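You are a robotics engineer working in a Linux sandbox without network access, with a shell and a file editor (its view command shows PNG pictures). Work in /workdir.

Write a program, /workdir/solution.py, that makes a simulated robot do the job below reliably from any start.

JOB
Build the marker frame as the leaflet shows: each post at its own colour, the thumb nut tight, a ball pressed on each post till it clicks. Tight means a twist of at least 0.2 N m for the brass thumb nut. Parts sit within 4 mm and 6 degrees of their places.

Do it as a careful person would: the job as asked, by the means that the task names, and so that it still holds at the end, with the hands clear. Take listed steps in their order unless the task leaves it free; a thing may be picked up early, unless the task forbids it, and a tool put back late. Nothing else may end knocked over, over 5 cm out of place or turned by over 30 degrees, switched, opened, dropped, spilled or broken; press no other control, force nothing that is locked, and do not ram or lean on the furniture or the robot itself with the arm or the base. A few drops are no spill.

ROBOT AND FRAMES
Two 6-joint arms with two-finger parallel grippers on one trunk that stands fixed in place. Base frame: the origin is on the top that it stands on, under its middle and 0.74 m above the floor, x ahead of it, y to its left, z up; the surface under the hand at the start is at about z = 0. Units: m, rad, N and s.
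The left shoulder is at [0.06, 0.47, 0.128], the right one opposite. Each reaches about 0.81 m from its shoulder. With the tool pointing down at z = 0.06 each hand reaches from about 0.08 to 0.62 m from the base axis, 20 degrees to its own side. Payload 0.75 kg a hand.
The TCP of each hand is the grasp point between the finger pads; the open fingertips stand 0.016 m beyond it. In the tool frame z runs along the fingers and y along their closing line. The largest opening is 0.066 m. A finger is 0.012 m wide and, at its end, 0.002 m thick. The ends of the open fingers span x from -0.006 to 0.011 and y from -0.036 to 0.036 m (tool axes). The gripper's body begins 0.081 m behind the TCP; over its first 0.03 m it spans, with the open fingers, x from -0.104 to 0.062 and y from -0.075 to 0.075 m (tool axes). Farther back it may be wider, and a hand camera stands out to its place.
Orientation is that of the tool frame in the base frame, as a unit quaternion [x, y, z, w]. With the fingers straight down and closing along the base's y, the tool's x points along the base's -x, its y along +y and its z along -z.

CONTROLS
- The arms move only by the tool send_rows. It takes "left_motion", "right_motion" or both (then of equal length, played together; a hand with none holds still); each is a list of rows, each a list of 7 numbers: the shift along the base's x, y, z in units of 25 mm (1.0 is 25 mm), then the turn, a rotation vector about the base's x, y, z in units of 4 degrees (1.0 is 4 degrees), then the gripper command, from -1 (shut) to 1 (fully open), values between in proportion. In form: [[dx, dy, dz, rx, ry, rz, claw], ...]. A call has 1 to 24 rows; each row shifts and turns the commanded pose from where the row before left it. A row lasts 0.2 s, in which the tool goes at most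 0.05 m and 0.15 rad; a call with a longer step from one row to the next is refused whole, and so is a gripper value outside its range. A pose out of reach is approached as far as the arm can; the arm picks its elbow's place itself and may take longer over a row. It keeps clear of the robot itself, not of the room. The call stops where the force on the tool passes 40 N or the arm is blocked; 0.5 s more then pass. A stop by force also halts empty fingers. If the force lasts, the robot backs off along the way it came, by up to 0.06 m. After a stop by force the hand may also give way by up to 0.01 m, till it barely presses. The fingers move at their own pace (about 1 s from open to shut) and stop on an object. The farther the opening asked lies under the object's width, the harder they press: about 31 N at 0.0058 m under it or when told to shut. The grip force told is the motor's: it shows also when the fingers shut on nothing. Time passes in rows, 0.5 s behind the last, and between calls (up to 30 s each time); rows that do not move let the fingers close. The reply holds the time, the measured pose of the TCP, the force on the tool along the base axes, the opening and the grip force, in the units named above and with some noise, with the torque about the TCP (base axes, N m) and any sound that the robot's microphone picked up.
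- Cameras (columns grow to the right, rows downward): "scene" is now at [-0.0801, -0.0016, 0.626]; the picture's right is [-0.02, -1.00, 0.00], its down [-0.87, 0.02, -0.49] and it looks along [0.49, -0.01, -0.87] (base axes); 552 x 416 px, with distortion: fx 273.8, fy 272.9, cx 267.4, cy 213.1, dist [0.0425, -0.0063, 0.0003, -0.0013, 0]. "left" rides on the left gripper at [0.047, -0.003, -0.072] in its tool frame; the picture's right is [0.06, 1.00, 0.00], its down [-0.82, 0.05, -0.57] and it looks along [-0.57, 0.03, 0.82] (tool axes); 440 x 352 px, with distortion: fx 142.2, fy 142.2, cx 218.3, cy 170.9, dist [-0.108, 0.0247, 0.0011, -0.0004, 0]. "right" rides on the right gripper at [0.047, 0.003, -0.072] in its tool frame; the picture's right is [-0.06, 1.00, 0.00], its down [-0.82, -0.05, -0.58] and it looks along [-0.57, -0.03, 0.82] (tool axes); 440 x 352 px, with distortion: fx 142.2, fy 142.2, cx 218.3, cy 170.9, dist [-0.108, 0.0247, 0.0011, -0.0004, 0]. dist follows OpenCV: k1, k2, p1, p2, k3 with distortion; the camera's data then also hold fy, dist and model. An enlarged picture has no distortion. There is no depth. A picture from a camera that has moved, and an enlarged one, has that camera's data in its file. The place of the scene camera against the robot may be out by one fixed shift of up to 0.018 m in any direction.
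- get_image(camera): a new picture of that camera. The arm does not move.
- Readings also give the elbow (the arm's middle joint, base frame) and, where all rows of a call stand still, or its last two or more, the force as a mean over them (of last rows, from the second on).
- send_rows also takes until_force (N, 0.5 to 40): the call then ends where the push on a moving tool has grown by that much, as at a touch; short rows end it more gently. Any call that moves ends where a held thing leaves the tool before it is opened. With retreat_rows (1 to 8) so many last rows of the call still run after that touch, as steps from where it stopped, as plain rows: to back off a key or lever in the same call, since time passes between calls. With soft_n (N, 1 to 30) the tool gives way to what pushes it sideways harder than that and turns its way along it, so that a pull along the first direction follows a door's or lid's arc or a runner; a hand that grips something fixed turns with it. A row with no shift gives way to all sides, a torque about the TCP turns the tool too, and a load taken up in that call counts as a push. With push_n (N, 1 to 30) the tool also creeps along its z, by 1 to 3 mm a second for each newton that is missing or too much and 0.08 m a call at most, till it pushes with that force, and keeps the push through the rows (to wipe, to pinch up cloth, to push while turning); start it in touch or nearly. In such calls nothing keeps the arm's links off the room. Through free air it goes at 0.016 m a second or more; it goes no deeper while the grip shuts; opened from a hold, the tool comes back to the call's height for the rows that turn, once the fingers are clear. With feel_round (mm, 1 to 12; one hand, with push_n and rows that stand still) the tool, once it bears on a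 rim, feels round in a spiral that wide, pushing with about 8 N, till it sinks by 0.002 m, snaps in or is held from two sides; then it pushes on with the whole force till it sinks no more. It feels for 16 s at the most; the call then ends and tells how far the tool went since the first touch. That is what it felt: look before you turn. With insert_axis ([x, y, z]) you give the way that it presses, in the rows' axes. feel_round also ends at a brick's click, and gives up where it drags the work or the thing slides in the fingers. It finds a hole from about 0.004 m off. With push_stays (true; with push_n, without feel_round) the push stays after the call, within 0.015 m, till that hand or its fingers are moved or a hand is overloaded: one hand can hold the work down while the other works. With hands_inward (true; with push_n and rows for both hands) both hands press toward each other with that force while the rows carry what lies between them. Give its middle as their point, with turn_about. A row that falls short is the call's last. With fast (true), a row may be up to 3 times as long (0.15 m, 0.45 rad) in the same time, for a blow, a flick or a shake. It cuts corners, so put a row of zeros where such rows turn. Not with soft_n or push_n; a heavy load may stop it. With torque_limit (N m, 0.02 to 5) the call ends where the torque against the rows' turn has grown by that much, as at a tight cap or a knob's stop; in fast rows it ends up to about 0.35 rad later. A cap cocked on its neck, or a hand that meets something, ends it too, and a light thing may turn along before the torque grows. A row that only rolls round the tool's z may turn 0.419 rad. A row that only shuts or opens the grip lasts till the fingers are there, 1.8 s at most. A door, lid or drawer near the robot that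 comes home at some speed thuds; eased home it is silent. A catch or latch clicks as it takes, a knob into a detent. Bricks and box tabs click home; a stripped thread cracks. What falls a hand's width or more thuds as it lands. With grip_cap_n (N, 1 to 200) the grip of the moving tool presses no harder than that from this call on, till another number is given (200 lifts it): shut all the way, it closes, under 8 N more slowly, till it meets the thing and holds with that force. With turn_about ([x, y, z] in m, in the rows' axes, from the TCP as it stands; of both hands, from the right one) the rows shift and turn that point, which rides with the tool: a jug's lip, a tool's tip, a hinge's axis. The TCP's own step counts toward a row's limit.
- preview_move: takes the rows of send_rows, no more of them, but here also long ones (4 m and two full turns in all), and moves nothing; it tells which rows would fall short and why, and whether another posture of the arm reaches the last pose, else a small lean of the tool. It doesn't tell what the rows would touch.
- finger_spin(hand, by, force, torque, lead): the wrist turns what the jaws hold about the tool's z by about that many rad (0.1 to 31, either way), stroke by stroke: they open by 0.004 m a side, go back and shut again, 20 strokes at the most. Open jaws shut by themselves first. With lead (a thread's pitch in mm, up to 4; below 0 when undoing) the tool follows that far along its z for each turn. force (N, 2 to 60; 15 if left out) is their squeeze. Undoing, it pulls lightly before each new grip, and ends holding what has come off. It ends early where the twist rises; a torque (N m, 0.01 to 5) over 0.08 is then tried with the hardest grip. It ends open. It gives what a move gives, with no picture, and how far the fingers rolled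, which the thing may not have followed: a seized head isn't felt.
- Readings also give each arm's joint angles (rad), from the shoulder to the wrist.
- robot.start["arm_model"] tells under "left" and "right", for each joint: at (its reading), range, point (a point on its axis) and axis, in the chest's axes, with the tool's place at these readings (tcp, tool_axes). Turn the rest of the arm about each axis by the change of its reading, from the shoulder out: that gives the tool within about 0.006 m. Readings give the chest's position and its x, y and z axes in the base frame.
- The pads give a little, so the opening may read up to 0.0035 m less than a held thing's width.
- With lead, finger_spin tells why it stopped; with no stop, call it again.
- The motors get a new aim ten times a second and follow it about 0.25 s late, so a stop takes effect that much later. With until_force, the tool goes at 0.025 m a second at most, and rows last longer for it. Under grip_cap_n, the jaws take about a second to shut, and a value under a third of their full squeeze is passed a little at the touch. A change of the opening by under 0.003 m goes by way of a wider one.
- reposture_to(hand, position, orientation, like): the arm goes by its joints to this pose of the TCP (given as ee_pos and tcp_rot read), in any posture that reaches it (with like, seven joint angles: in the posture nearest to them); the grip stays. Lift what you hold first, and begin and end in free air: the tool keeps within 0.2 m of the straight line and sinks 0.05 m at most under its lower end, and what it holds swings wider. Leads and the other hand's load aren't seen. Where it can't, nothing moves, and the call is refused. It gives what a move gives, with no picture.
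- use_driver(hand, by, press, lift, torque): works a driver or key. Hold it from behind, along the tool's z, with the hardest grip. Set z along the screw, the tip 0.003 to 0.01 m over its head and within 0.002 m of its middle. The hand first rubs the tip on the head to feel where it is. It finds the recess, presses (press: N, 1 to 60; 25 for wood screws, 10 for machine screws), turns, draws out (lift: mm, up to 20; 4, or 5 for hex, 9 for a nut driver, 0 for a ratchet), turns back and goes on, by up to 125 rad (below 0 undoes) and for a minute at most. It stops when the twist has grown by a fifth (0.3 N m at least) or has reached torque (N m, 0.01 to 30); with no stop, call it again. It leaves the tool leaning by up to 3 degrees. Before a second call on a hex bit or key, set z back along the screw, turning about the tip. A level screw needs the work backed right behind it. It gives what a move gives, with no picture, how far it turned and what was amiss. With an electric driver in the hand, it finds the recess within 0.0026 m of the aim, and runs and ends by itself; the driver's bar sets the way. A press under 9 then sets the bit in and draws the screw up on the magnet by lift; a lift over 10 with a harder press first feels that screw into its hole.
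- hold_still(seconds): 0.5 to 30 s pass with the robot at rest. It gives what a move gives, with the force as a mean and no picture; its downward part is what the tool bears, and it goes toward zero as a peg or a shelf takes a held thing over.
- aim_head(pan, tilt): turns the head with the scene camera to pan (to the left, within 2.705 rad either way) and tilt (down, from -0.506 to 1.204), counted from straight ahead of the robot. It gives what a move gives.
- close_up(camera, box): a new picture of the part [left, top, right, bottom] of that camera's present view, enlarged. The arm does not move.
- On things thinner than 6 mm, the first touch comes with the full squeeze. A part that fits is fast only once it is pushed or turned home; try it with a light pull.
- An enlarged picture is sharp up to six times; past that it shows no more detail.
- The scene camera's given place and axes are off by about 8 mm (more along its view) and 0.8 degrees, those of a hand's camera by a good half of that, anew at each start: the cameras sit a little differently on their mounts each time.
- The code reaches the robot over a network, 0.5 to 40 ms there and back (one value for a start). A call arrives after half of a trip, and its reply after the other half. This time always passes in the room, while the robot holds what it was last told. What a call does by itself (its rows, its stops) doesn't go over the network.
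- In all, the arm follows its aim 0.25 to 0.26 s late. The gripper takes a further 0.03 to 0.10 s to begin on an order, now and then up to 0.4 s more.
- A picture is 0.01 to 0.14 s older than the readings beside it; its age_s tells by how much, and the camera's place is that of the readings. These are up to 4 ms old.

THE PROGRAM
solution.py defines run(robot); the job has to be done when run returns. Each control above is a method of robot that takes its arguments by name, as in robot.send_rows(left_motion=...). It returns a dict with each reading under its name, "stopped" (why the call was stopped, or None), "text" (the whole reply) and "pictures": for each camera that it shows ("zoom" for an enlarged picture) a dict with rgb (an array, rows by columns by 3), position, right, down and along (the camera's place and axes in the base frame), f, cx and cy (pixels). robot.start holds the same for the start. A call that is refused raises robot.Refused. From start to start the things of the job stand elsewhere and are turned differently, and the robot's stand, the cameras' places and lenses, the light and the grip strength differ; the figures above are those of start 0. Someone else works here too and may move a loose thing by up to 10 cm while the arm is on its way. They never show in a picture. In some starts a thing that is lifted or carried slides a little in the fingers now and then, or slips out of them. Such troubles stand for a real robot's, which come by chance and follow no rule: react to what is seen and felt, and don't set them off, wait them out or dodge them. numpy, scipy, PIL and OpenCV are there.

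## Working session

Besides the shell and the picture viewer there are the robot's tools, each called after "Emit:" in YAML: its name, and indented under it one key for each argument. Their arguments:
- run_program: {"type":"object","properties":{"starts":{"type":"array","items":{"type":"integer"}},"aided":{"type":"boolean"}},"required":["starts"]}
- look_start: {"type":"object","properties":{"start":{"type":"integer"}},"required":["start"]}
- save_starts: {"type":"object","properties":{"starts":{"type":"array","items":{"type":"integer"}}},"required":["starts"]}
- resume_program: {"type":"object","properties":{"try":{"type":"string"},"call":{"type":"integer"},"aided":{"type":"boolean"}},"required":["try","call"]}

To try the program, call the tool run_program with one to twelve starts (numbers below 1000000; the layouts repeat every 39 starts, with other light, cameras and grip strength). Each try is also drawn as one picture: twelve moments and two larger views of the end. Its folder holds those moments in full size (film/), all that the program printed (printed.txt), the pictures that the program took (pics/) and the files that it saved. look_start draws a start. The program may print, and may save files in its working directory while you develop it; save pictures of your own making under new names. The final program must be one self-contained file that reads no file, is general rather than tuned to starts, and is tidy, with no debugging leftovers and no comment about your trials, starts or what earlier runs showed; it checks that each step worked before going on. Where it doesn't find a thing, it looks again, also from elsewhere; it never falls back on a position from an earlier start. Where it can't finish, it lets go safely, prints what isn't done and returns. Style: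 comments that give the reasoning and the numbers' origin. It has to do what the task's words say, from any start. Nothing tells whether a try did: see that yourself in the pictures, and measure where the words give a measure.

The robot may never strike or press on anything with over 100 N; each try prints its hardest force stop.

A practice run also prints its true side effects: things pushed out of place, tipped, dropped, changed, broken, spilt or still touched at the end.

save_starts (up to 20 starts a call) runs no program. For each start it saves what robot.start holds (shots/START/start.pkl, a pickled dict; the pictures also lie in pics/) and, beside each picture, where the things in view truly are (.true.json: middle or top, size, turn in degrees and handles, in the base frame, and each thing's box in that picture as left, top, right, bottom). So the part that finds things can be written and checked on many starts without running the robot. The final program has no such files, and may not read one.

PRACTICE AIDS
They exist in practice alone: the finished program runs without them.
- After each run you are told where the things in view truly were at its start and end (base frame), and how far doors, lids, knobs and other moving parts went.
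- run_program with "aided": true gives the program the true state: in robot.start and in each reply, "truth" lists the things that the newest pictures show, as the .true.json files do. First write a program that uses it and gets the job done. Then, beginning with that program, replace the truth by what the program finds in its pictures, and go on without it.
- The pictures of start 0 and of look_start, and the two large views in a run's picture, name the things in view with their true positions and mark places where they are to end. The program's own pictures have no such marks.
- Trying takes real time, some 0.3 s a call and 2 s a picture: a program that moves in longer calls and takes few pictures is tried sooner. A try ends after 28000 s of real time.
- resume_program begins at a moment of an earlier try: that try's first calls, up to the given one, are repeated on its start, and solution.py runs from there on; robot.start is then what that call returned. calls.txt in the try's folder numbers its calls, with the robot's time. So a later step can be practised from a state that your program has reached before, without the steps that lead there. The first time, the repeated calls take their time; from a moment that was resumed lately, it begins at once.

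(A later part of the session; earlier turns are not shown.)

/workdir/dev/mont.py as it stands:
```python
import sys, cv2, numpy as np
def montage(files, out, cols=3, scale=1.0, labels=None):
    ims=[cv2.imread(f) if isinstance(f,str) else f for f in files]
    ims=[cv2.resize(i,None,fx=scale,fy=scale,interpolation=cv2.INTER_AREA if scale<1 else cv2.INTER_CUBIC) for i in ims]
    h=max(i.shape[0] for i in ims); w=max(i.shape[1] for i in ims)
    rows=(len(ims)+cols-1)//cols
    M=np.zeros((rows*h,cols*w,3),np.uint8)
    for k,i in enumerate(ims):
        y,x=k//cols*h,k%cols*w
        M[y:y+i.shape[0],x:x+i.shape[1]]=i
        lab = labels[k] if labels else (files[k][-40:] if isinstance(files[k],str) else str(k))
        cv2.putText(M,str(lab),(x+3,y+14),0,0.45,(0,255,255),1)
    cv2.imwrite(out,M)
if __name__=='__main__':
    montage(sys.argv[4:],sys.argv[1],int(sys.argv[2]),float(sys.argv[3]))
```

View /workdir/view/a.png

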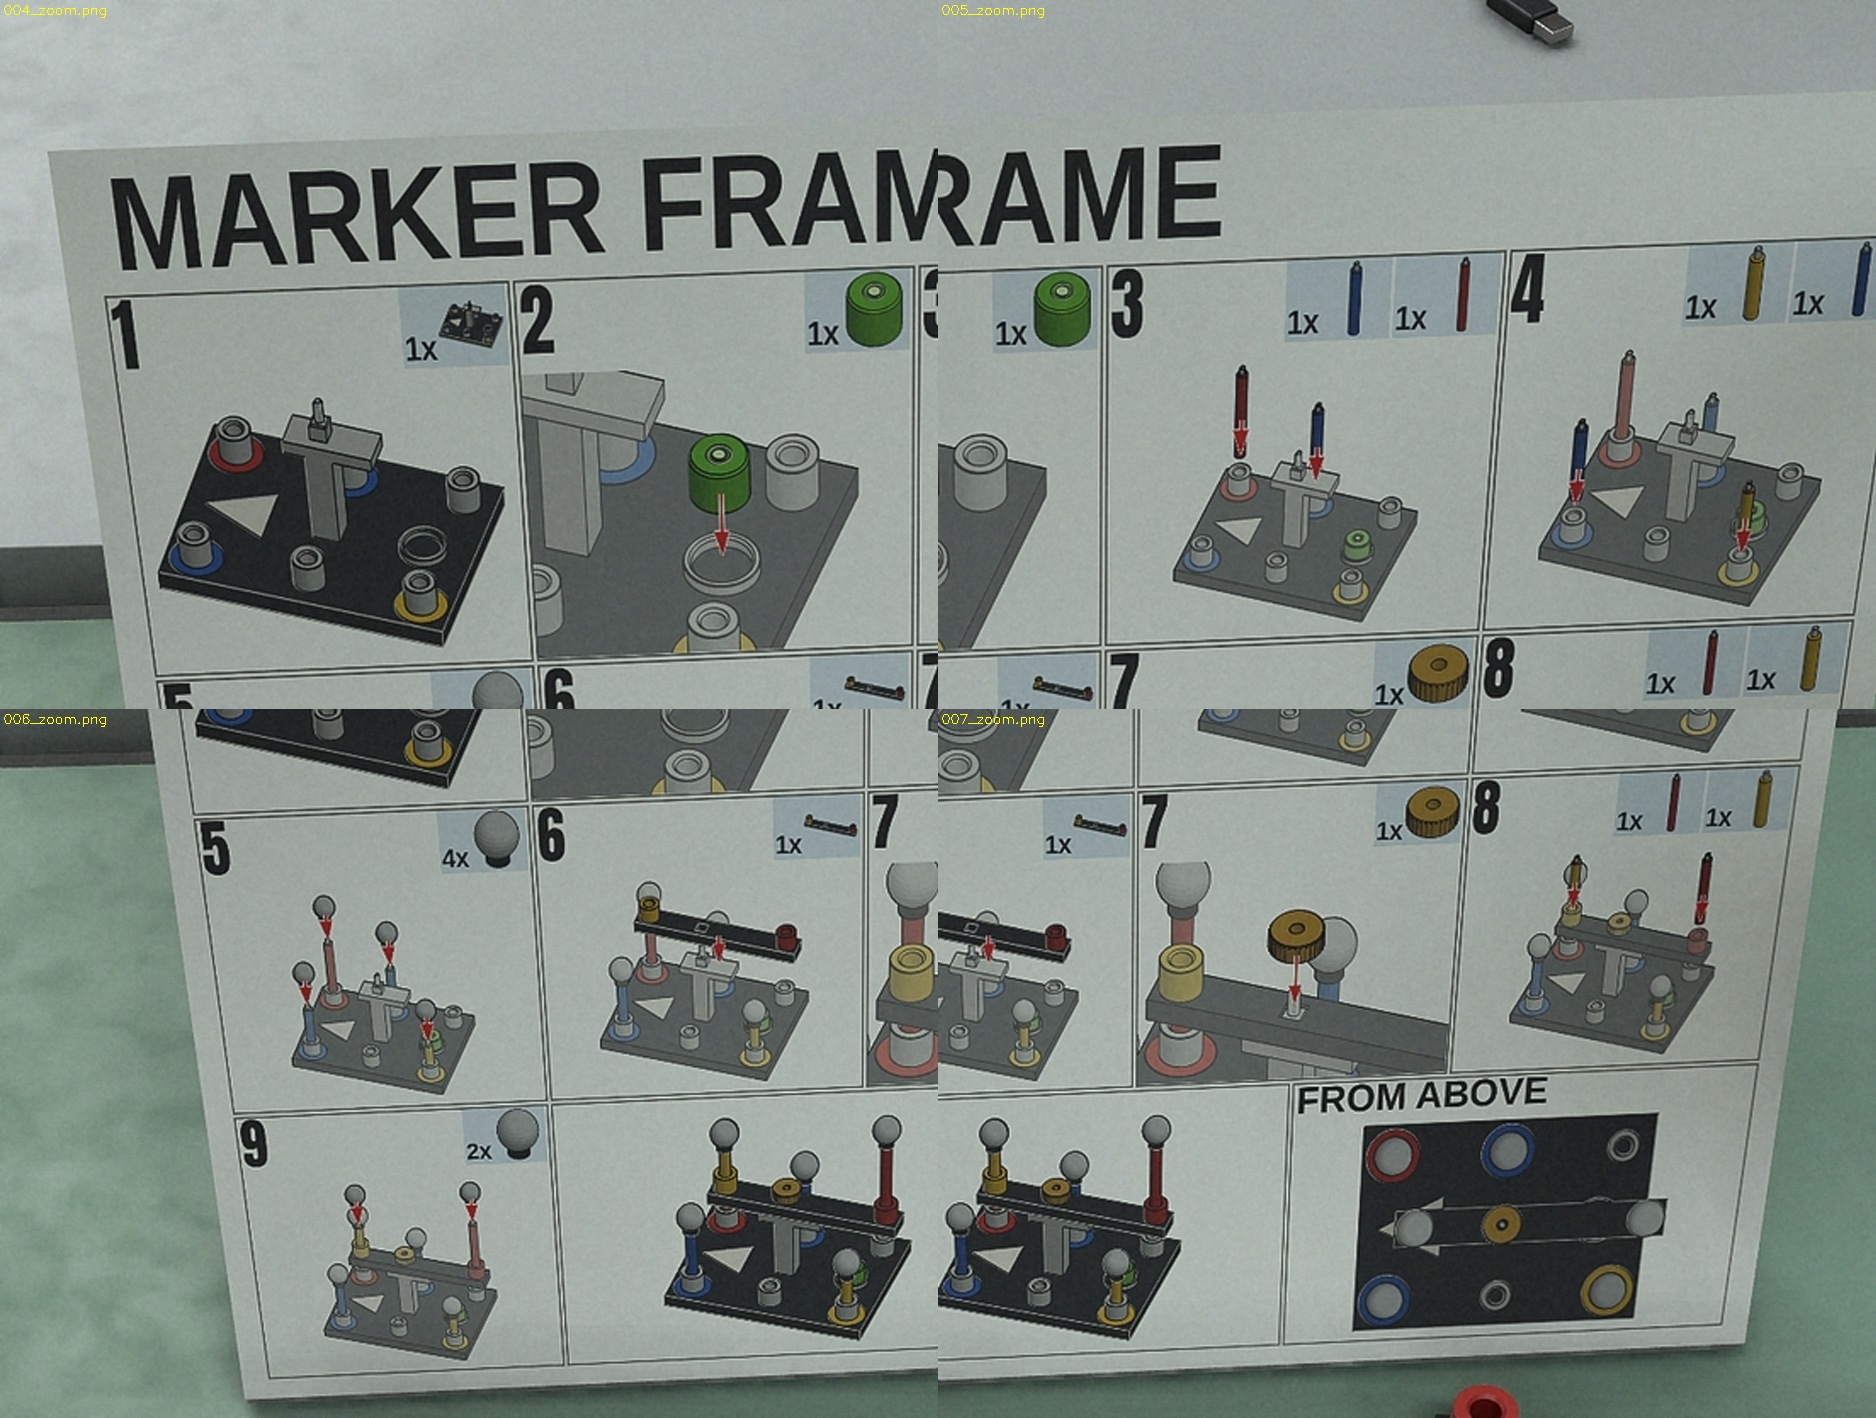

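View /workdir/view/b.png

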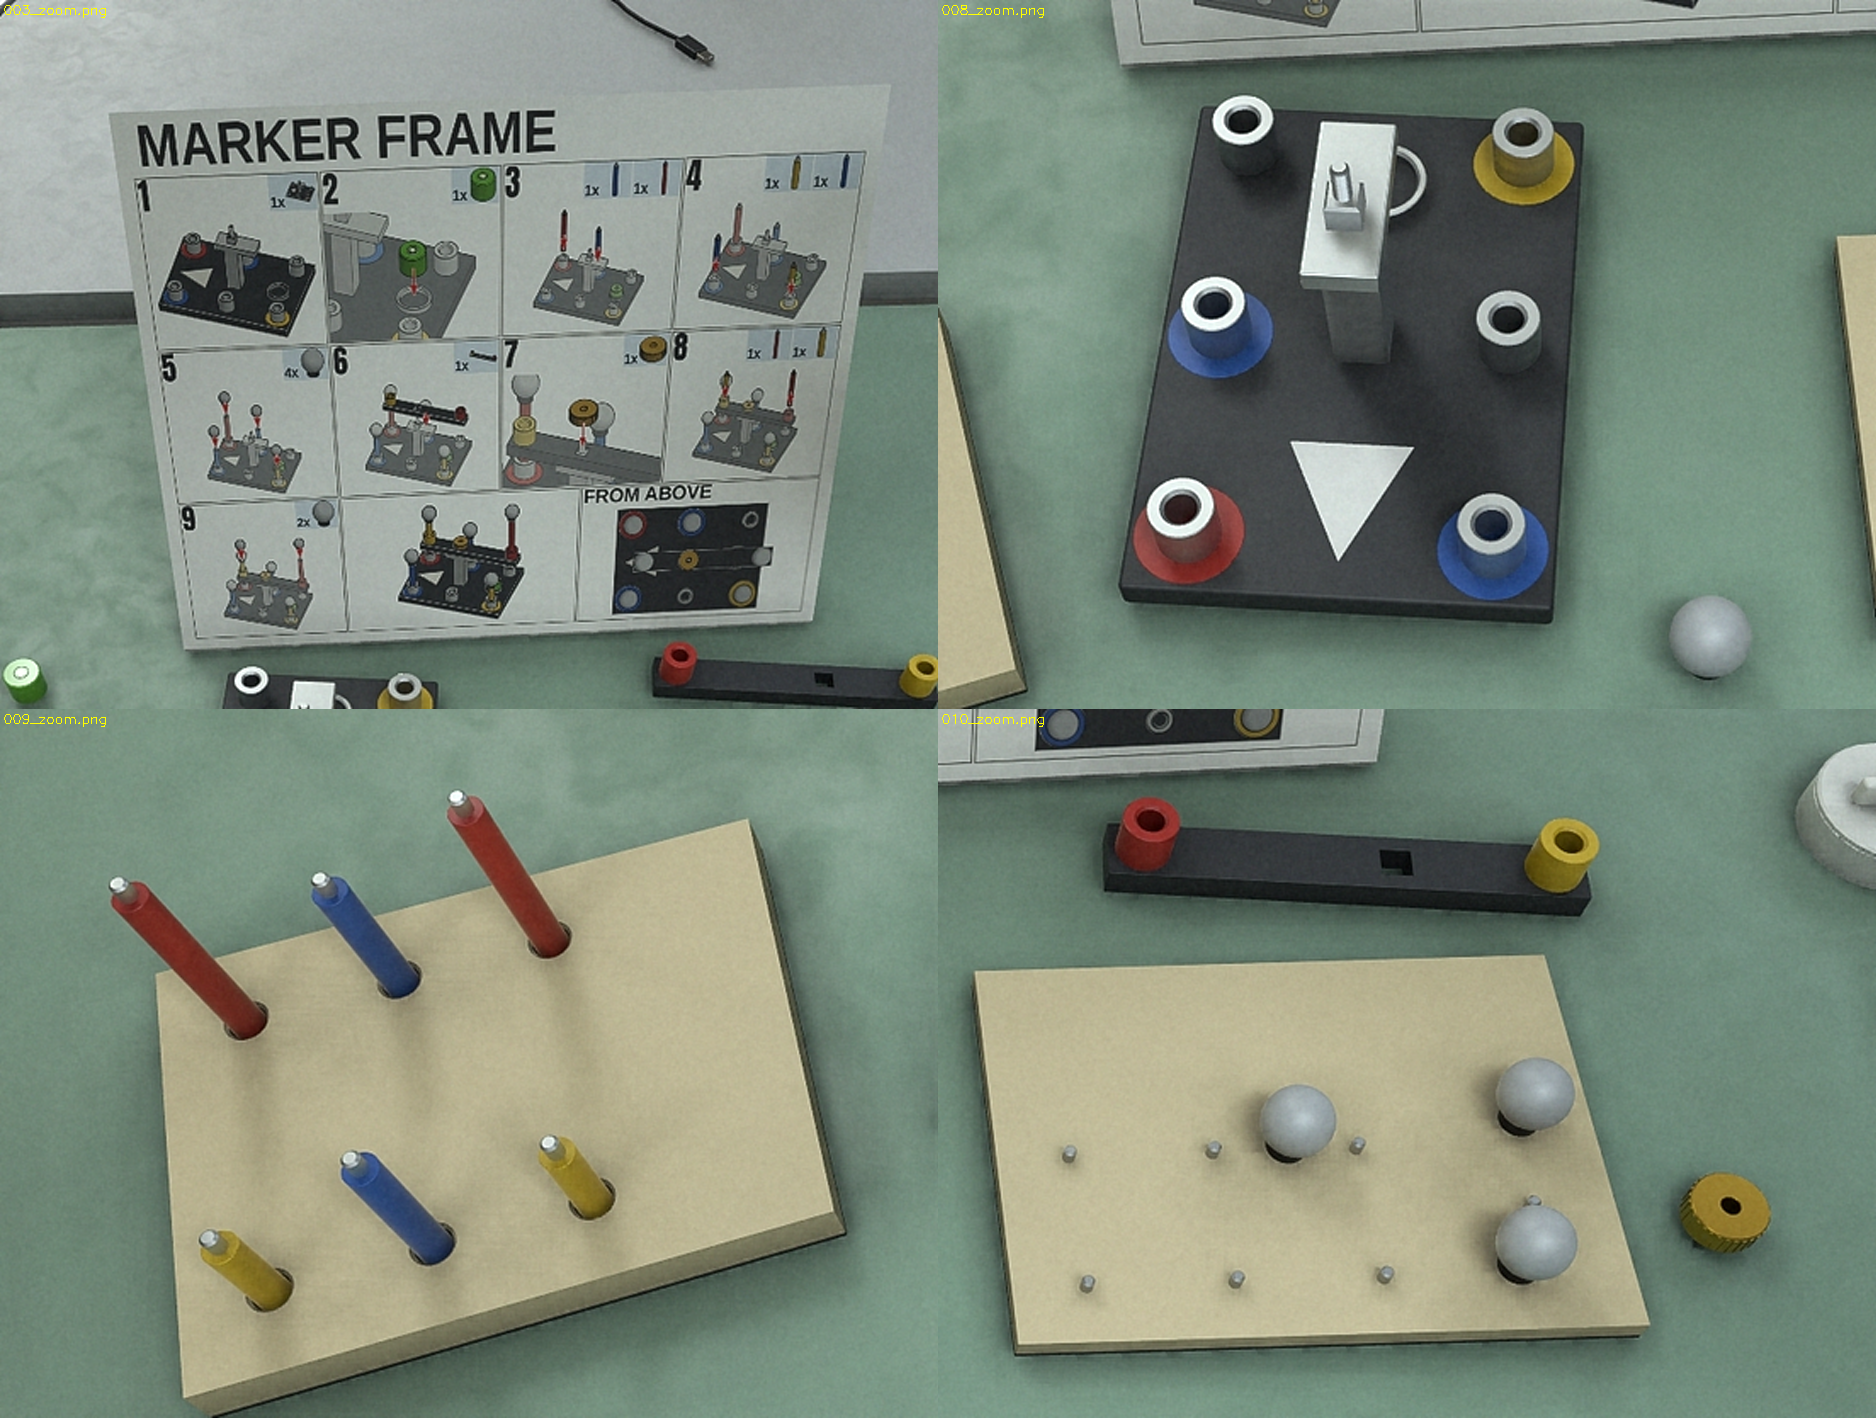

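View /workdir/runs/003_start0/film.png

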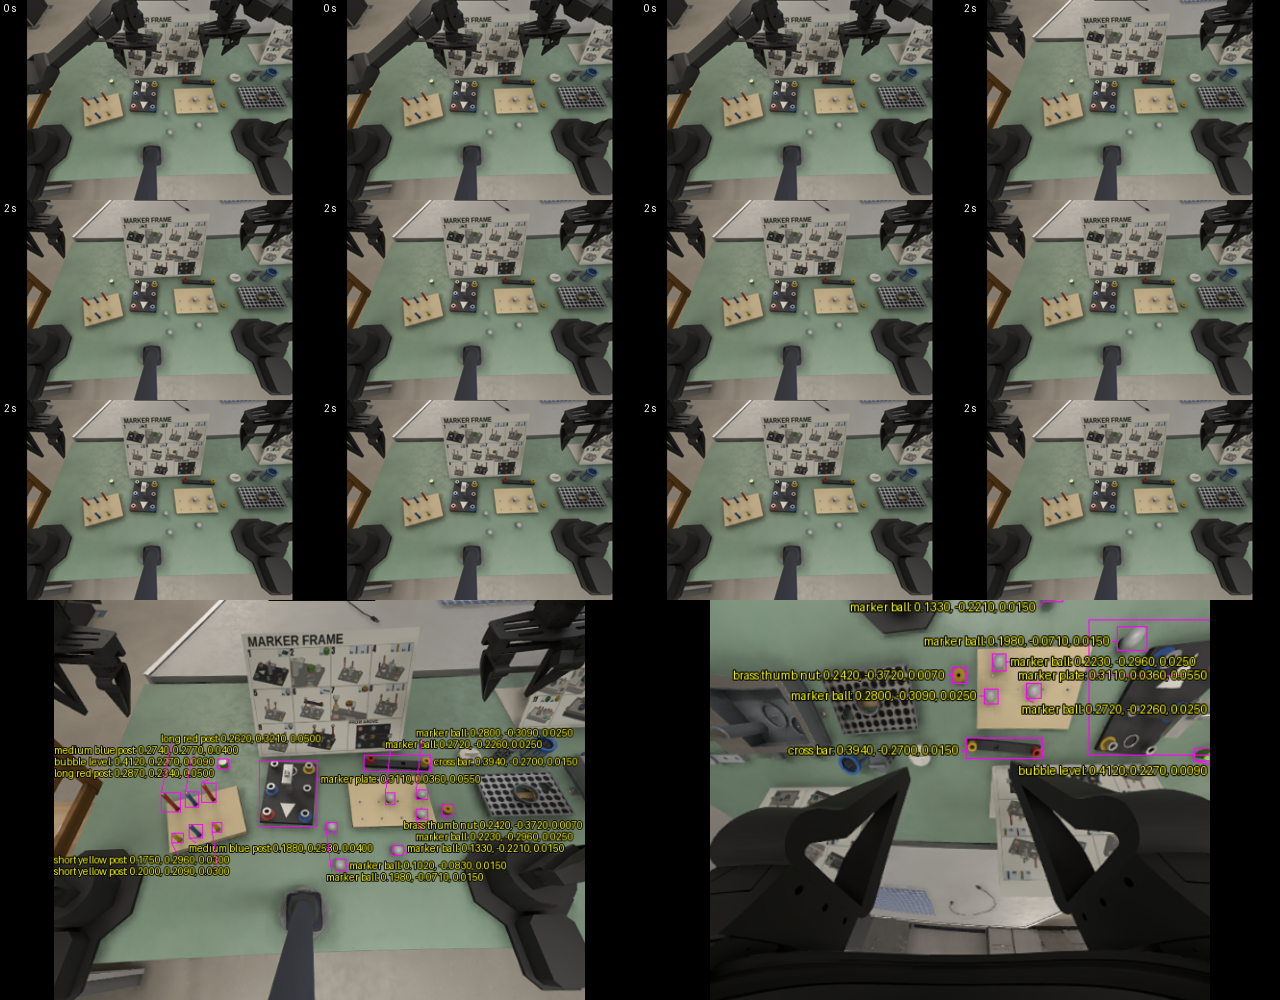

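```bash
cd /workdir; cat > dev/lay.py <<'E'
import json,numpy as np,pickle
for s in range(39):
    T={}
    seen=set()
    for c in ('scene','left','right'):
        for t in json.load(open(f'shots/{s}/pics/000_{c}.true.json'))['things']:
            key=(t['name'],tuple(t['centre']))
            if key in seen: continue
            seen.add(key)
            T.setdefault(t['name'],[]).append(t)
    f=lambda t:'(%.2f %.2f %.0f)'%(t['centre'][0],t['centre'][1],t['centre'][2]*1000)+('T%d'%t['tilt'] if t['tilt'] else '')
    g=lambda n:' '.join(f(t) for t in T.get(n,[]))
    y=lambda n:' '.join('%d'%t['yaw'] for t in T.get(n,[])[:1])
    P=np.array([t['centre'] for n in T if 'post' in n for t in T[n]])
    print(s,'PL',g('marker plate'),y('marker plate'),'LV',g('bubble level'),'BAR',g('cross bar'),y('cross bar'),'NUT',g('brass thumb nut'),'PO',len(P),P.mean(0).round(2)[:2],y('long red post'),'\n    B',g('marker ball'), set(T)-{'marker plate','bubble level','cross bar','brass thumb nut','marker ball','long red post','medium blue post','short yellow post'} or '', {tuple(t['size']) for n in ('marker plate','cross bar') for t in T.get(n,[])} - {(0.19,0.136,0.109),(0.179,0.024,0.03)} or '')
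E
python3 dev/lay.py
```

```text
0 PL (0.31 0.04 55) -5 LV (0.41 0.23 9) BAR (0.39 -0.27 15) 84 NUT (0.24 -0.37 7) PO 6 [0.23 0.26] -74 
    B (0.10 -0.08 15) (0.13 -0.22 15) (0.22 -0.30 25) (0.20 -0.07 15) (0.27 -0.23 25) (0.28 -0.31 25)  
1 PL (0.22 0.03 55) 90 LV (0.21 0.39 9) BAR (0.39 -0.20 25) 81 NUT (0.02 -0.15 7) PO 6 [0.3  0.27] -87 
    B (0.10 -0.06 15) (0.07 -0.14 15) (0.24 -0.25 25) (0.32 -0.14 25) (0.30 -0.21 25) (0.29 -0.26 25)  
2 PL (0.29 0.05 55) -95 LV (0.36 0.24 9) BAR (0.42 -0.20 15) -72 NUT (0.20 -0.33 13)T90 PO 6 [0.23 0.31] -80 
    B (0.10 0.03 15) (0.07 -0.16 15) (0.10 -0.27 15) (0.27 -0.13 25) (0.27 -0.18 25) (0.26 -0.23 25)  
3 PL (0.34 0.07 55) -76 LV (0.07 0.32 9) BAR (0.14 0.06 15) -56 NUT (0.24 -0.31 7) PO 6 [0.15 0.3 ] -85 
    B (0.09 -0.08 15) (0.13 -0.17 15) (0.06 -0.15 15) (0.30 -0.09 25) (0.30 -0.14 25) (0.30 -0.21 25)  
4 PL (0.38 0.04 55) 87 LV (0.15 0.34 9) BAR (0.40 -0.22 25) 97 NUT (0.15 -0.32 7) PO 6 [0.27 0.32] -66 
    B (0.19 -0.07 15) (0.20 -0.18 15) (0.07 -0.19 15) (0.33 -0.13 25) (0.34 -0.18 25) (0.34 -0.23 25)  
5 PL (0.25 0.04 55) -99 LV (0.13 0.11 9) BAR (0.33 -0.33 25) -90 NUT (0.24 -0.38 7) PO 6 [0.21 0.3 ] -69 
    B (0.12 -0.04 15) (0.07 -0.11 15) (0.07 -0.16 15) (0.23 -0.10 15) (0.27 -0.20 25) (0.27 -0.27 25)  
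6 PL (0.22 0.03 55) 173 LV (0.30 0.18 27) BAR (0.41 -0.25 15) -105 NUT (0.24 -0.40 7) PO 6 [0.28 0.29] -99 
    B (0.14 -0.09 15) (0.07 -0.10 15) (0.10 -0.23 15) (0.31 -0.13 25) (0.28 -0.18 25) (0.28 -0.23 25)  
7 PL (0.23 0.01 55) 8 LV (0.31 0.38 9) BAR (0.42 -0.26 15) -77 NUT (0.25 -0.38 7) PO 6 [0.25 0.24] -108 
    B (0.08 -0.14 15) (0.09 -0.24 15) (0.14 -0.12 15) (0.24 -0.14 25) (0.27 -0.20 25) (0.27 -0.25 25)  
8 PL (0.28 0.02 55) -90 LV (0.16 0.09 9) BAR (0.43 -0.02 15) 91 NUT (0.26 -0.42 7) PO 6 [0.24 0.29] -96 
    B (0.16 -0.08 15) (0.12 -0.06 15) (0.20 -0.27 25) (0.30 -0.15 25) (0.27 -0.20 25) (0.27 -0.25 25)  
9 PL (0.32 0.12 55) -9 LV (0.25 0.50 9) BAR (0.39 -0.09 23)T7 48 NUT (0.18 -0.26 7) PO 6 [0.21 0.36] -95 
    B (0.18 0.08 15) (0.11 -0.12 15) (0.23 -0.13 25) (0.30 -0.01 25) (0.30 -0.06 25) (0.29 -0.11 25)  
10 PL (0.30 -0.01 55) 93 LV (0.36 0.40 9) BAR (0.42 -0.18 21)T4 -5 NUT (0.09 -0.27 7) PO 6 [0.18 0.27] -106 
    B (0.10 -0.05 15) (0.10 -0.13 15) (0.09 -0.21 15) (0.29 -0.17 25) (0.29 -0.22 25) (0.29 -0.27 25)  
11 PL (0.34 0.00 55) 164 LV (0.19 0.11 9) BAR (0.39 -0.29 23)T7 34 NUT (0.09 -0.26 7) PO 6 [0.33 0.29] -120 
    B (0.17 -0.10 15) (0.14 -0.15 15) (0.17 -0.29 15) (0.30 -0.13 25) (0.31 -0.20 25) (0.30 -0.24 25)  
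12 PL (0.29 0.24 55) -89 LV (0.39 0.25 9) BAR (0.12 0.17 15) 40 NUT (0.31 -0.09 17) PO 6 [0.3  0.52] -112 
    B (0.21 0.03 15) (0.08 0.03 15) (0.09 -0.03 15) (0.35 0.10 25) (0.34 0.03 25) (0.35 -0.04 25)  
13 PL (0.28 -0.00 55) -5 LV (0.31 0.14 9) BAR (0.32 -0.39 15) 20 NUT (0.29 -0.27 17) PO 6 [0.24 0.3 ] -119 
    B (0.12 -0.12 15) (0.05 -0.10 15) (0.10 -0.19 15) (0.31 -0.13 25) (0.30 -0.18 25) (0.29 -0.23 25)  
14 PL (0.34 0.13 55) -66 LV (0.27 0.47 9) BAR (0.40 -0.17 22)T5 -30 NUT (0.27 -0.31 7)T180 PO 6 [0.28 0.38] -90 
    B (0.11 0.05 15) (0.17 -0.11 15) (0.24 -0.20 25) (0.28 -0.09 25) (0.29 -0.14 25) (0.29 -0.19 25)  
15 PL (0.19 0.09 55) -147 LV (0.36 0.09 9) BAR (0.36 -0.26 15) 89 NUT (0.10 -0.34 7) PO 6 [0.28 0.36] -88 
    B (0.08 -0.06 15) (0.18 -0.15 25) (0.04 -0.22 15) (0.23 -0.10 25) (0.23 -0.15 25) (0.24 -0.20 25)  
16 PL (0.17 0.11 55) -110 LV (0.37 0.22 9) BAR (0.37 -0.15 25) 103 NUT (0.27 -0.32 7) PO 6 [0.34 0.4 ] -74 
    B (0.11 -0.09 15) (0.18 -0.04 15) (0.12 -0.18 15) (0.30 -0.08 25) (0.32 -0.13 25) (0.32 -0.19 25)  
17 PL (0.34 0.12 55) -127 LV (0.16 0.19 9) BAR (0.25 -0.30 15) -22 NUT (0.26 -0.18 17) PO 6 [0.33 0.39] -84 
    B (0.05 0.07 15) (0.13 -0.04 15) (0.27 -0.14 25) (0.17 0.04 15) (0.34 -0.07 25) (0.32 -0.14 25)  
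18 PL (0.19 0.01 55) 113 LV (0.41 0.04 9) BAR (0.44 -0.10 15) -71 NUT (0.27 -0.39 7) PO 6 [0.31 0.29] -89 
    B (0.07 -0.14 15) (0.22 -0.20 25) (0.04 -0.23 15) (0.27 -0.15 25) (0.27 -0.20 25) (0.27 -0.25 25)  
19 PL (0.18 0.02 55) 149 LV (0.35 0.16 9)T180 BAR (0.35 -0.12 15) 92 NUT (0.08 -0.32 7) PO 6 [0.23 0.31] -70 
    B (0.06 -0.12 15) (0.12 -0.18 13)T144 (0.09 -0.25 15) (0.21 -0.13 25) (0.22 -0.20 25) (0.20 -0.26 25)  
20 PL (0.23 0.05 55) 16 LV (0.39 0.32 9) BAR (0.39 -0.01 15) -87 NUT (0.07 -0.18 7) PO 6 [0.17 0.29] -67 
    B (0.22 -0.16 25) (0.14 -0.13 15) (0.16 -0.28 15) (0.26 -0.08 15) (0.27 -0.22 25) (0.29 -0.27 25)  
21 PL (0.26 0.07 55) -1 LV (0.16 0.26 27) BAR (0.07 -0.16 15) 133 NUT (0.17 -0.30 7) PO 6 [0.19 0.3 ] -122 
    B (0.13 -0.00 15) (0.29 -0.12 25) (0.30 -0.17 25) (0.34 -0.07 25) (0.34 -0.12 25) (0.35 -0.17 25)  
22 PL (0.35 0.03 55) 72 LV (0.19 0.34 9) BAR (0.40 -0.26 15) -105 NUT (0.25 -0.35 17) PO 6 [0.32 0.29] -113 
    B (0.26 -0.16 25) (0.06 -0.13 15) (0.22 -0.27 25) (0.14 -0.07 15) (0.28 -0.25 25) (0.27 -0.29 25)  
23 PL (0.18 0.13 55) -103 LV (0.12 0.34 9) BAR (0.38 -0.11 15) -91 NUT (0.09 -0.27 7) PO 6 [0.26 0.42] -74 
    B (0.04 0.09 15) (0.06 -0.08 15) (0.04 -0.14 15) (0.23 -0.10 25) (0.23 -0.14 25) (0.23 -0.24 25)  
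24 PL (0.20 0.24 55) -78 LV (0.26 0.59 9) BAR (0.44 -0.07 15) 102 NUT (0.10 -0.04 7) PO 6 [0.28 0.48] -91 
    B (0.01 0.14 15) (0.15 0.02 15) (0.16 -0.09 15) (0.25 0.06 25) (0.27 0.00 25) (0.30 -0.08 25)  
25 PL (0.35 0.04 55) 17 LV (0.12 0.12 9) BAR (0.41 -0.25 15) -92 NUT (0.24 -0.35 17) PO 6 [0.19 0.27] -80 
    B (0.18 -0.01 15) (0.25 -0.22 25) (0.20 -0.29 15) (0.22 -0.08 15) (0.29 -0.23 25) (0.29 -0.28 25)  
26 PL (0.28 0.24 55) -174 LV (0.14 0.37 9) BAR (0.43 0.07 15) 82 NUT (0.27 -0.19 7) PO 6 [0.31 0.51] -55 
    B (0.05 0.18 15) (0.07 0.08 15) (0.08 0.02 15) (0.27 0.06 25) (0.27 0.01 25) (0.27 -0.04 25)  
27 PL (0.32 0.01 55) 98 LV (0.37 0.21 9) BAR (0.36 -0.30 25) -115 NUT (0.25 -0.42 7) PO 6 [0.23 0.27] -97 
    B (0.15 -0.04 15) (0.14 -0.20 15) (0.23 -0.30 25) (0.28 -0.15 25) (0.28 -0.20 25) (0.28 -0.25 25)  
28 PL (0.24 0.01 55) 12 LV (0.42 -0.08 9) BAR (0.42 -0.25 21)T4 139 NUT (0.06 -0.33 7) PO 6 [0.15 0.26] -67 
    B (0.09 -0.05 15) (0.23 -0.19 25) (0.12 -0.22 15) (0.29 -0.14 25) (0.28 -0.19 25) (0.28 -0.24 25)  
29 PL (0.32 0.07 55) 175 LV (0.17 0.37 9) BAR (0.35 -0.18 25) -82 NUT (0.25 -0.30 17) PO 6 [0.36 0.28] -89 
    B (0.09 0.01 15) (0.17 -0.12 15) (0.09 -0.24 15) (0.15 -0.04 15) (0.29 -0.16 25) (0.29 -0.21 25)  
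30 PL (0.20 0.01 55) -27 LV (0.42 0.18 9) BAR (0.07 -0.23 15) 103 NUT (0.17 -0.25 7) PO 6 [0.25 0.27] -83 
    B (0.17 -0.18 15) (0.25 -0.20 25) (0.19 -0.24 14)T158 (0.31 -0.15 25) (0.30 -0.20 25) (0.29 -0.30 25)  
31 PL (0.18 0.01 55) -6 LV (0.18 0.35 9) BAR (0.41 -0.28 15) -101 NUT (0.16 -0.39 7) PO 6 [0.17 0.23] -86 
    B (0.20 -0.10 15) (0.12 -0.19 15) (0.16 -0.33 15) (0.31 -0.01 15) (0.27 -0.20 25) (0.27 -0.29 25)  
32 PL (0.27 0.13 55) -154 LV (0.36 -0.03 19) BAR (0.26 -0.28 15) -173 NUT (0.27 -0.20 17) PO 6 [0.31 0.38] -77 
    B (0.06 0.08 15) (0.09 -0.04 15) (0.24 -0.15 25) (0.23 -0.02 25) (0.29 -0.10 25) (0.29 -0.14 25)  
33 PL (0.29 -0.02 55) 11 LV (0.15 0.10 9) BAR (0.42 -0.35 24)T10 -55 NUT (0.19 -0.35 7) PO 6 [0.32 0.29] -120 
    B (0.26 -0.19 25) (0.15 -0.16 15) (0.18 -0.22 15) (0.31 -0.18 25) (0.31 -0.23 25) (0.32 -0.28 25)  
34 PL (0.23 0.02 55) -5 LV (0.16 0.22 9) BAR (0.42 -0.10 15) 81 NUT (0.27 -0.29 17) PO 6 [0.3  0.26] -73 
    B (0.16 -0.14 15) (0.11 -0.20 15) (0.05 -0.20 15) (0.30 -0.10 25) (0.28 -0.17 25) (0.28 -0.22 25)  
35 PL (0.21 0.07 55) -122 LV (0.38 0.27 9) BAR (0.43 -0.11 15) 115 NUT (0.25 -0.35 7) PO 6 [0.25 0.33] -89 
    B (0.12 -0.11 15) (0.14 -0.20 15) (0.22 -0.20 25) (0.29 -0.08 25) (0.27 -0.15 25) (0.27 -0.20 25)  
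36 PL (0.26 0.04 55) -102 LV (0.14 0.07 9) BAR (0.40 0.11 15) 93 NUT (0.28 -0.38 7) PO 6 [0.23 0.3 ] -72 
    B (0.10 -0.16 15) (0.28 -0.18 25) (0.16 -0.30 15) (0.34 -0.13 25) (0.32 -0.20 25) (0.31 -0.27 25)  
37 PL (0.34 0.10 55) 158 LV (0.17 0.23 9) BAR (0.43 -0.29 21)T6 134 NUT (0.11 -0.22 7) PO 6 [0.34 0.34] -74 
    B (0.14 -0.09 15) (0.24 -0.20 25) (0.07 -0.10 15) (0.15 -0.02 15) (0.28 -0.19 25) (0.29 -0.24 25)  
38 PL (0.26 0.03 55) -86 LV (0.40 0.03 9) BAR (0.42 -0.31 20)T7 -73 NUT (0.30 -0.35 17) PO 6 [0.2  0.29] -63 
    B (0.14 -0.12 15) (0.06 -0.10 15) (0.12 -0.19 15) (0.24 -0.12 15) (0.30 -0.23 25) (0.30 -0.28 25)  
```

```bash
cd /workdir; python3 dev/mont.py view/a.png 3 1 shots/{10,12,19,21,24,26,30,32,33}/pics/000_scene.png; python3 - <<'E'
import pickle,numpy as np
for s in range(0,39,3):
    d=pickle.load(open(f'shots/{s}/start.pkl','rb'))
    p=d['pictures']['scene'];l=d['pictures']['left']
    from scipy.spatial.transform import Rotation as R
    out=[]
    for h in ('left','right'):
        Rt=R.from_quat(d[h+'_tcp_rot']).as_matrix(); q=d['pictures'][h]
        out.append(((q['position']-d[h+'_ee_pos'])@Rt*1000).round(1)); out.append((q['along']@Rt).round(2))
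    print(s,p['position'],p['f'],p['rgb'].shape,d['head pan, tilt'],l['f'],l['rgb'].shape,*out,d['left_ee_pos'],d['right_ee_pos'],d['arm_model']['left']['point'][1],d['arm_model']['right']['point'][1],d['left_gripper_width'])
E
```

```text
0 [-0.0801 -0.0016  0.626 ] 273.8 (416, 552, 3) [-0.019, 1.058] 142.2 (352, 440, 3) [ 47.1  -3.5 -70.4] [-0.57  0.03  0.82] [ 47.1   3.1 -72.3] [-0.57 -0.03  0.82] [0.2847, 0.0423, 0.2634] [0.336, -0.2474, 0.2651] [0.06, 0.47, 0.0] [0.06, -0.47, 0.0] 0.066
3 [-0.0709  0.001   0.6351] 218.0 (416, 552, 3) [0.012, 0.951] 142.2 (352, 440, 3) [ 46.8  -2.4 -70.9] [-0.57  0.03  0.82] [ 48.    3.4 -72.3] [-0.57 -0.03  0.82] [0.3082, 0.1722, 0.2638] [0.3324, -0.1186, 0.2638] [0.06, 0.47, 0.0] [0.06, -0.47, 0.0] 0.066
6 [-0.0833 -0.005   0.6235] 266.1 (416, 552, 3) [-0.065, 1.091] 142.2 (352, 440, 3) [ 47.6  -3.6 -70.6] [-0.57  0.03  0.82] [ 47.2   3.2 -72. ] [-0.57 -0.04  0.82] [0.2819, 0.0592, 0.2634] [0.2923, -0.199, 0.2651] [0.06, 0.47, 0.0] [0.06, -0.47, 0.0] 0.066
9 [-0.0835  0.0193  0.6252] 240.9 (416, 552, 3) [0.248, 1.07] 142.2 (352, 440, 3) [ 48.1  -2.7 -70.7] [-0.57  0.03  0.82] [ 47.2   2.4 -72.6] [-0.57 -0.04  0.82] [0.3537, 0.2958, 0.2654] [0.282, -0.0603, 0.2633] [0.06, 0.47, 0.0] [0.06, -0.47, 0.0] 0.066
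12 [-0.1027  0.0444  0.62  ] 208.3 (416, 552, 3) [0.66, 1.136] 142.2 (352, 440, 3) [ 47.6  -3.4 -70.8] [-0.58  0.04  0.82] [ 47.1   3.  -72.1] [-0.57 -0.03  0.82] [0.2516, 0.3891, 0.3339] [0.3007, -0.4698, 0.3252] [0.06, 0.47, 0.0] [0.06, -0.47, 0.0] 0.066
15 [-0.0886  0.0041  0.6192] 213.5 (416, 552, 3) [0.058, 1.147] 142.2 (352, 440, 3) [ 49.2  -2.2 -69.5] [-0.57  0.04  0.82] [ 47.6   2.5 -72.6] [-0.57 -0.04  0.82] [0.3109, 0.1671, 0.2643] [0.2824, -0.0595, 0.2636] [0.06, 0.47, 0.0] [0.06, -0.47, 0.0] 0.0659
18 [-0.0928 -0.0053  0.6165] 253.6 (416, 552, 3) [-0.079, 1.187] 142.2 (352, 440, 3) [ 48.1  -2.4 -70.8] [-0.57  0.04  0.82] [ 47.9   2.5 -72.2] [-0.57 -0.04  0.82] [0.3423, 0.0854, 0.2627] [0.343, -0.2379, 0.2644] [0.06, 0.47, 0.0] [0.06, -0.47, 0.0] 0.066
21 [-0.0841  0.008   0.623 ] 206.1 (416, 552, 3) [0.106, 1.096] 142.2 (352, 440, 3) [ 47.2  -2.8 -70.9] [-0.57  0.04  0.82] [ 47.5   3.2 -72.1] [-0.57 -0.04  0.82] [0.3044, 0.1793, 0.3006] [0.3413, -0.0888, 0.2632] [0.06, 0.47, 0.0] [0.06, -0.47, 0.0] 0.0659
24 [-0.0935  0.0281  0.6198] 269.8 (416, 552, 3) [0.4, 1.141] 142.2 (352, 440, 3) [ 47.1  -3.4 -70.5] [-0.57  0.03  0.82] [ 47.2   3.1 -72.3] [-0.57 -0.04  0.82] [0.3107, 0.4297, 0.3184] [0.3007, -0.4701, 0.3251] [0.06, 0.47, 0.0] [0.06, -0.47, 0.0] 0.066
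27 [-0.0938 -0.002   0.6156] 206.1 (416, 552, 3) [-0.031, 1.201] 142.2 (352, 440, 3) [ 46.9  -2.7 -69.4] [-0.57  0.03  0.82] [ 47.4   2.5 -72.2] [-0.57 -0.03  0.82] [0.2854, 0.0426, 0.2632] [0.2824, -0.2132, 0.3016] [0.06, 0.47, 0.0] [0.06, -0.47, 0.0] 0.0661
30 [-0.0737 -0.0065  0.6324] 242.0 (416, 552, 3) [-0.075, 0.983] 142.2 (352, 440, 3) [ 46.9  -3.  -70.6] [-0.57  0.03  0.82] [ 47.7   3.5 -72.3] [-0.57 -0.04  0.82] [0.2765, 0.0826, 0.2928] [0.3, -0.1868, 0.309] [0.06, 0.47, 0.0] [0.06, -0.47, 0.0] 0.066
33 [-0.085  -0.001   0.6219] 289.3 (416, 552, 3) [-0.014, 1.112] 142.2 (352, 440, 3) [ 47.   -2.8 -70.8] [-0.57  0.04  0.82] [ 47.7   3.3 -72.3] [-0.57 -0.03  0.82] [0.3318, 0.1205, 0.2641] [0.3395, -0.2431, 0.2648] [0.06, 0.47, 0.0] [0.06, -0.47, 0.0] 0.0659
36 [-8.280e-02 -6.000e-04  6.238e-01] 205.4 (416, 552, 3) [-0.007, 1.086] 142.2 (352, 440, 3) [ 47.3  -2.8 -71. ] [-0.57  0.03  0.82] [ 47.8   3.4 -72.1] [-0.57 -0.04  0.82] [0.3393, 0.0964, 0.2623] [0.3083, -0.1724, 0.2999] [0.06, 0.47, 0.0] [0.06, -0.47, 0.0] 0.0661
```

View /workdir/view/a.png

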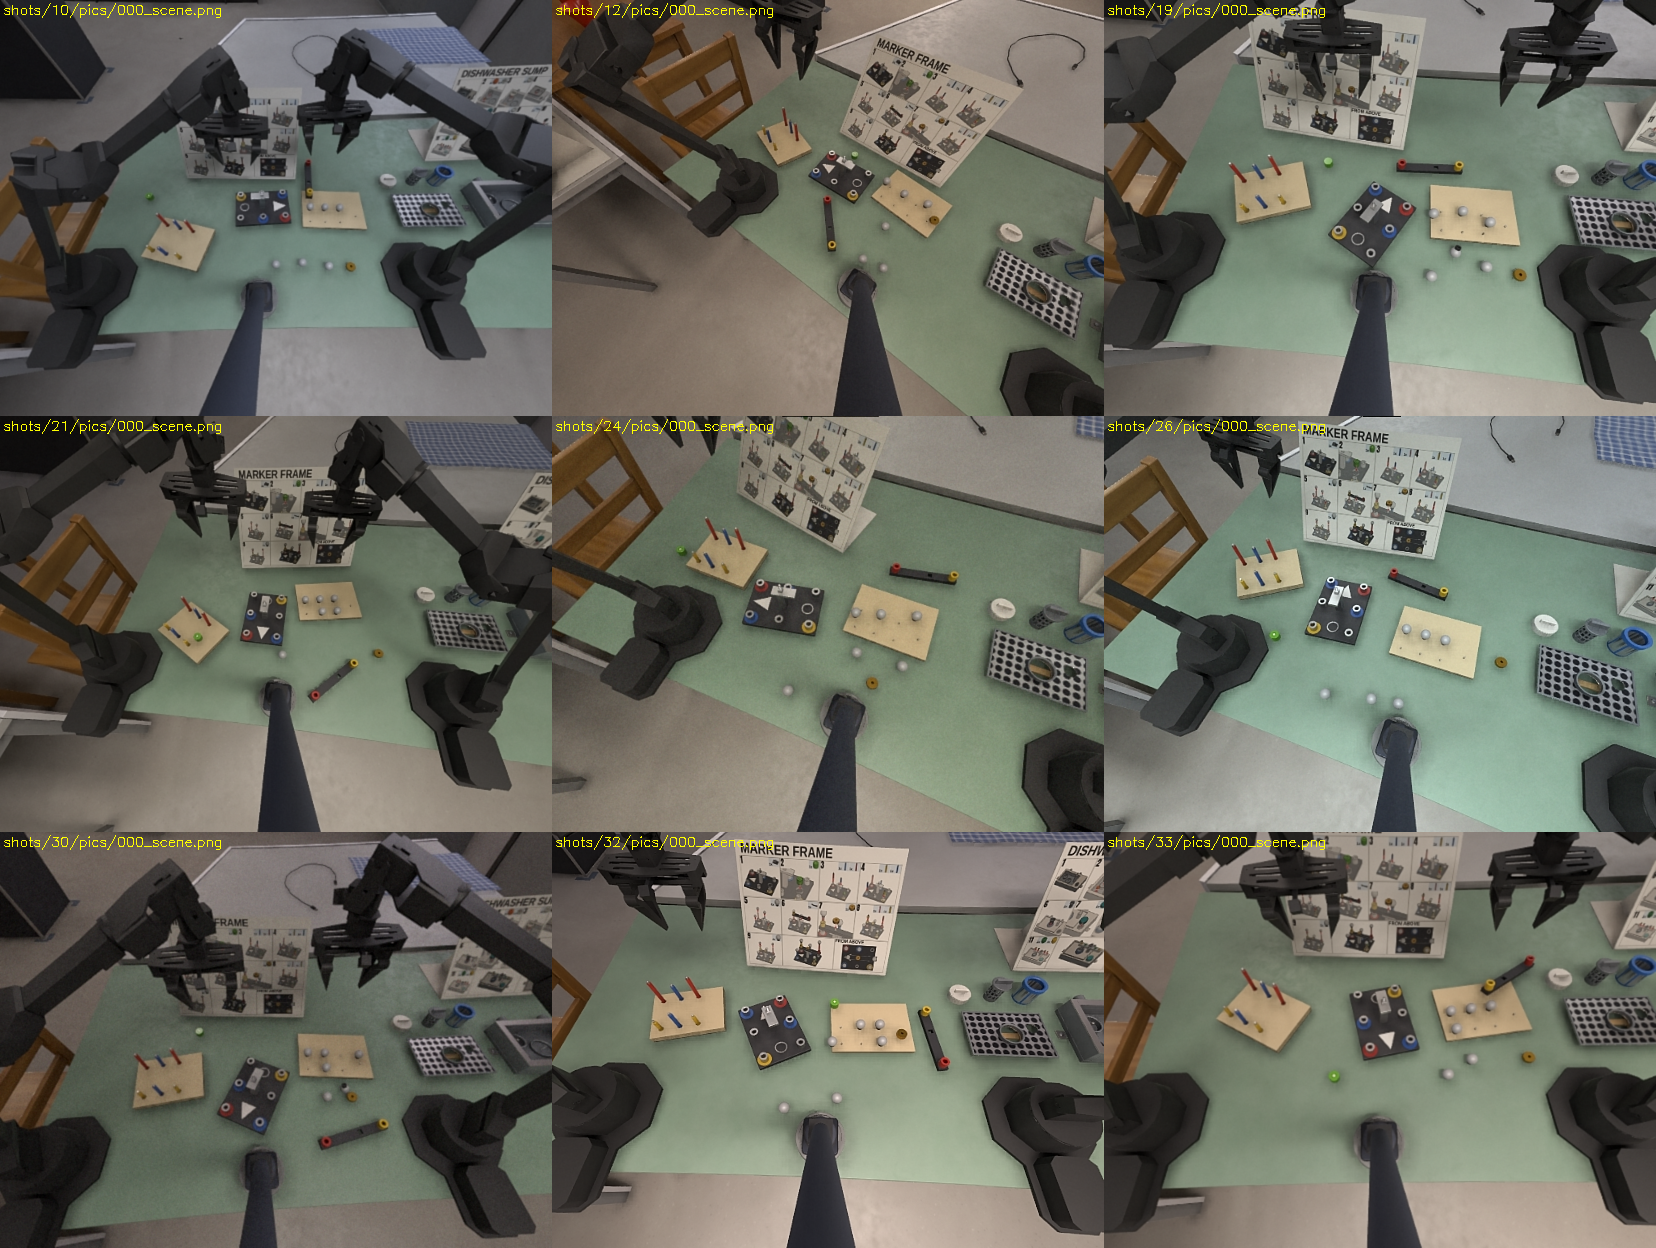

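```bash
cd /workdir; cat > solution.py <<'E'
import numpy as np, os, time, pickle
from scipy.spatial.transform import Rotation as Ro
np.set_printoptions(precision=2,suppress=True,linewidth=200)
D=np.diag([-1.,1,-1])
def Rz(a): return Ro.from_euler('z',a,degrees=True).as_matrix()
def run(robot):
    last=[robot.start]; log=[]
    cmd={h:[np.array(robot.start[h+'_ee_pos']),Ro.from_quat(robot.start[h+'_tcp_rot']).as_matrix(),1] for h in ('left','right')}
    def go(h,p,R=None,g=None,n=None,tag='',**kw):
        c=cmd[h]; p=np.array(p,float); R=c[1] if R is None else R
        if g is not None: c[2]=g
        d=p-c[0]; w=Ro.from_matrix(R@c[1].T).as_rotvec()
        n=n or int(max(1,np.ceil(np.linalg.norm(d)/0.03),np.ceil(np.linalg.norm(w)/0.14)))
        t=time.time()
        r=robot.send_rows(**{h+'_motion':[[*(d/n/0.025),*(np.degrees(w)/n/4),c[2]]]*n},**kw)
        c[0],c[1]=p,R; last[0]=r
        e=(np.array(r[h+'_ee_pos'])-p)*1000; er=np.degrees(Ro.from_matrix(Ro.from_quat(r[h+'_tcp_rot']).as_matrix()@R.T).as_rotvec())
        print(tag,h,p*1000,'err',e,er,'F',r[h+'_ft_force'],r[h+'_gripper_width'],r['stopped'],'t%.1f real %.1f'%(r['time'],time.time()-t))
        return r
    def pic(h,box=None):
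        t=time.time()
        r=robot.get_image(camera=h) if box is None else robot.close_up(camera=h,box=box)
        log.append((h,box,r)); print('  pic real %.1f'%(time.time()-t), len(r))
    h='left'
    go('right',[0.3,-0.36,0.3])
    P=np.array([0.31,0.04,0.17])
    go(h,P,D); pic(h); pic(h,[120,10,320,170])
    for i in range(3): go(h,P,tag='zero')
    for ax in range(3):
        for s in (1,1,1,1,1,-1,-1,-1,-1,-1,-1,-1):
            P[ax]+=s*0.001; go(h,P,tag='step%d'%ax)
    pic(h,[120,10,320,170])
    for yaw in (-45,-90,-135,45):
        go(h,[0.30,0.04,0.15],Rz(yaw)@D); pic(h,[100,0,340,192])
    go(h,[0.24,0.085,0.07],Rz(-60)@D); pic(h); pic(h,[120,40,320,200])
    go(h,[0.24,0.085,0.07],g=-0.7); go(h,[0.24,0.085,0.07]);pic(h,[120,40,320,200])
    go(h,[0.24,0.085,0.07],g=-1); pic(h); pic(h,[180,120,256,180])
    pic('scene'); pic('scene',[170,150,290,240])
    go(h,[0.24,0.085,0.2],g=1)
    go(h,[0.24,0.27,0.2],D)
    go(h,[0.24,0.27,0.14]); pic(h); pic(h,[120,10,320,170])
    print(robot.preview_move(left_motion=[[0,-30,0,0,0,0,1]]))
    pickle.dump(log,open('log.pkl','wb'))
E
```

```text
(no output)
```

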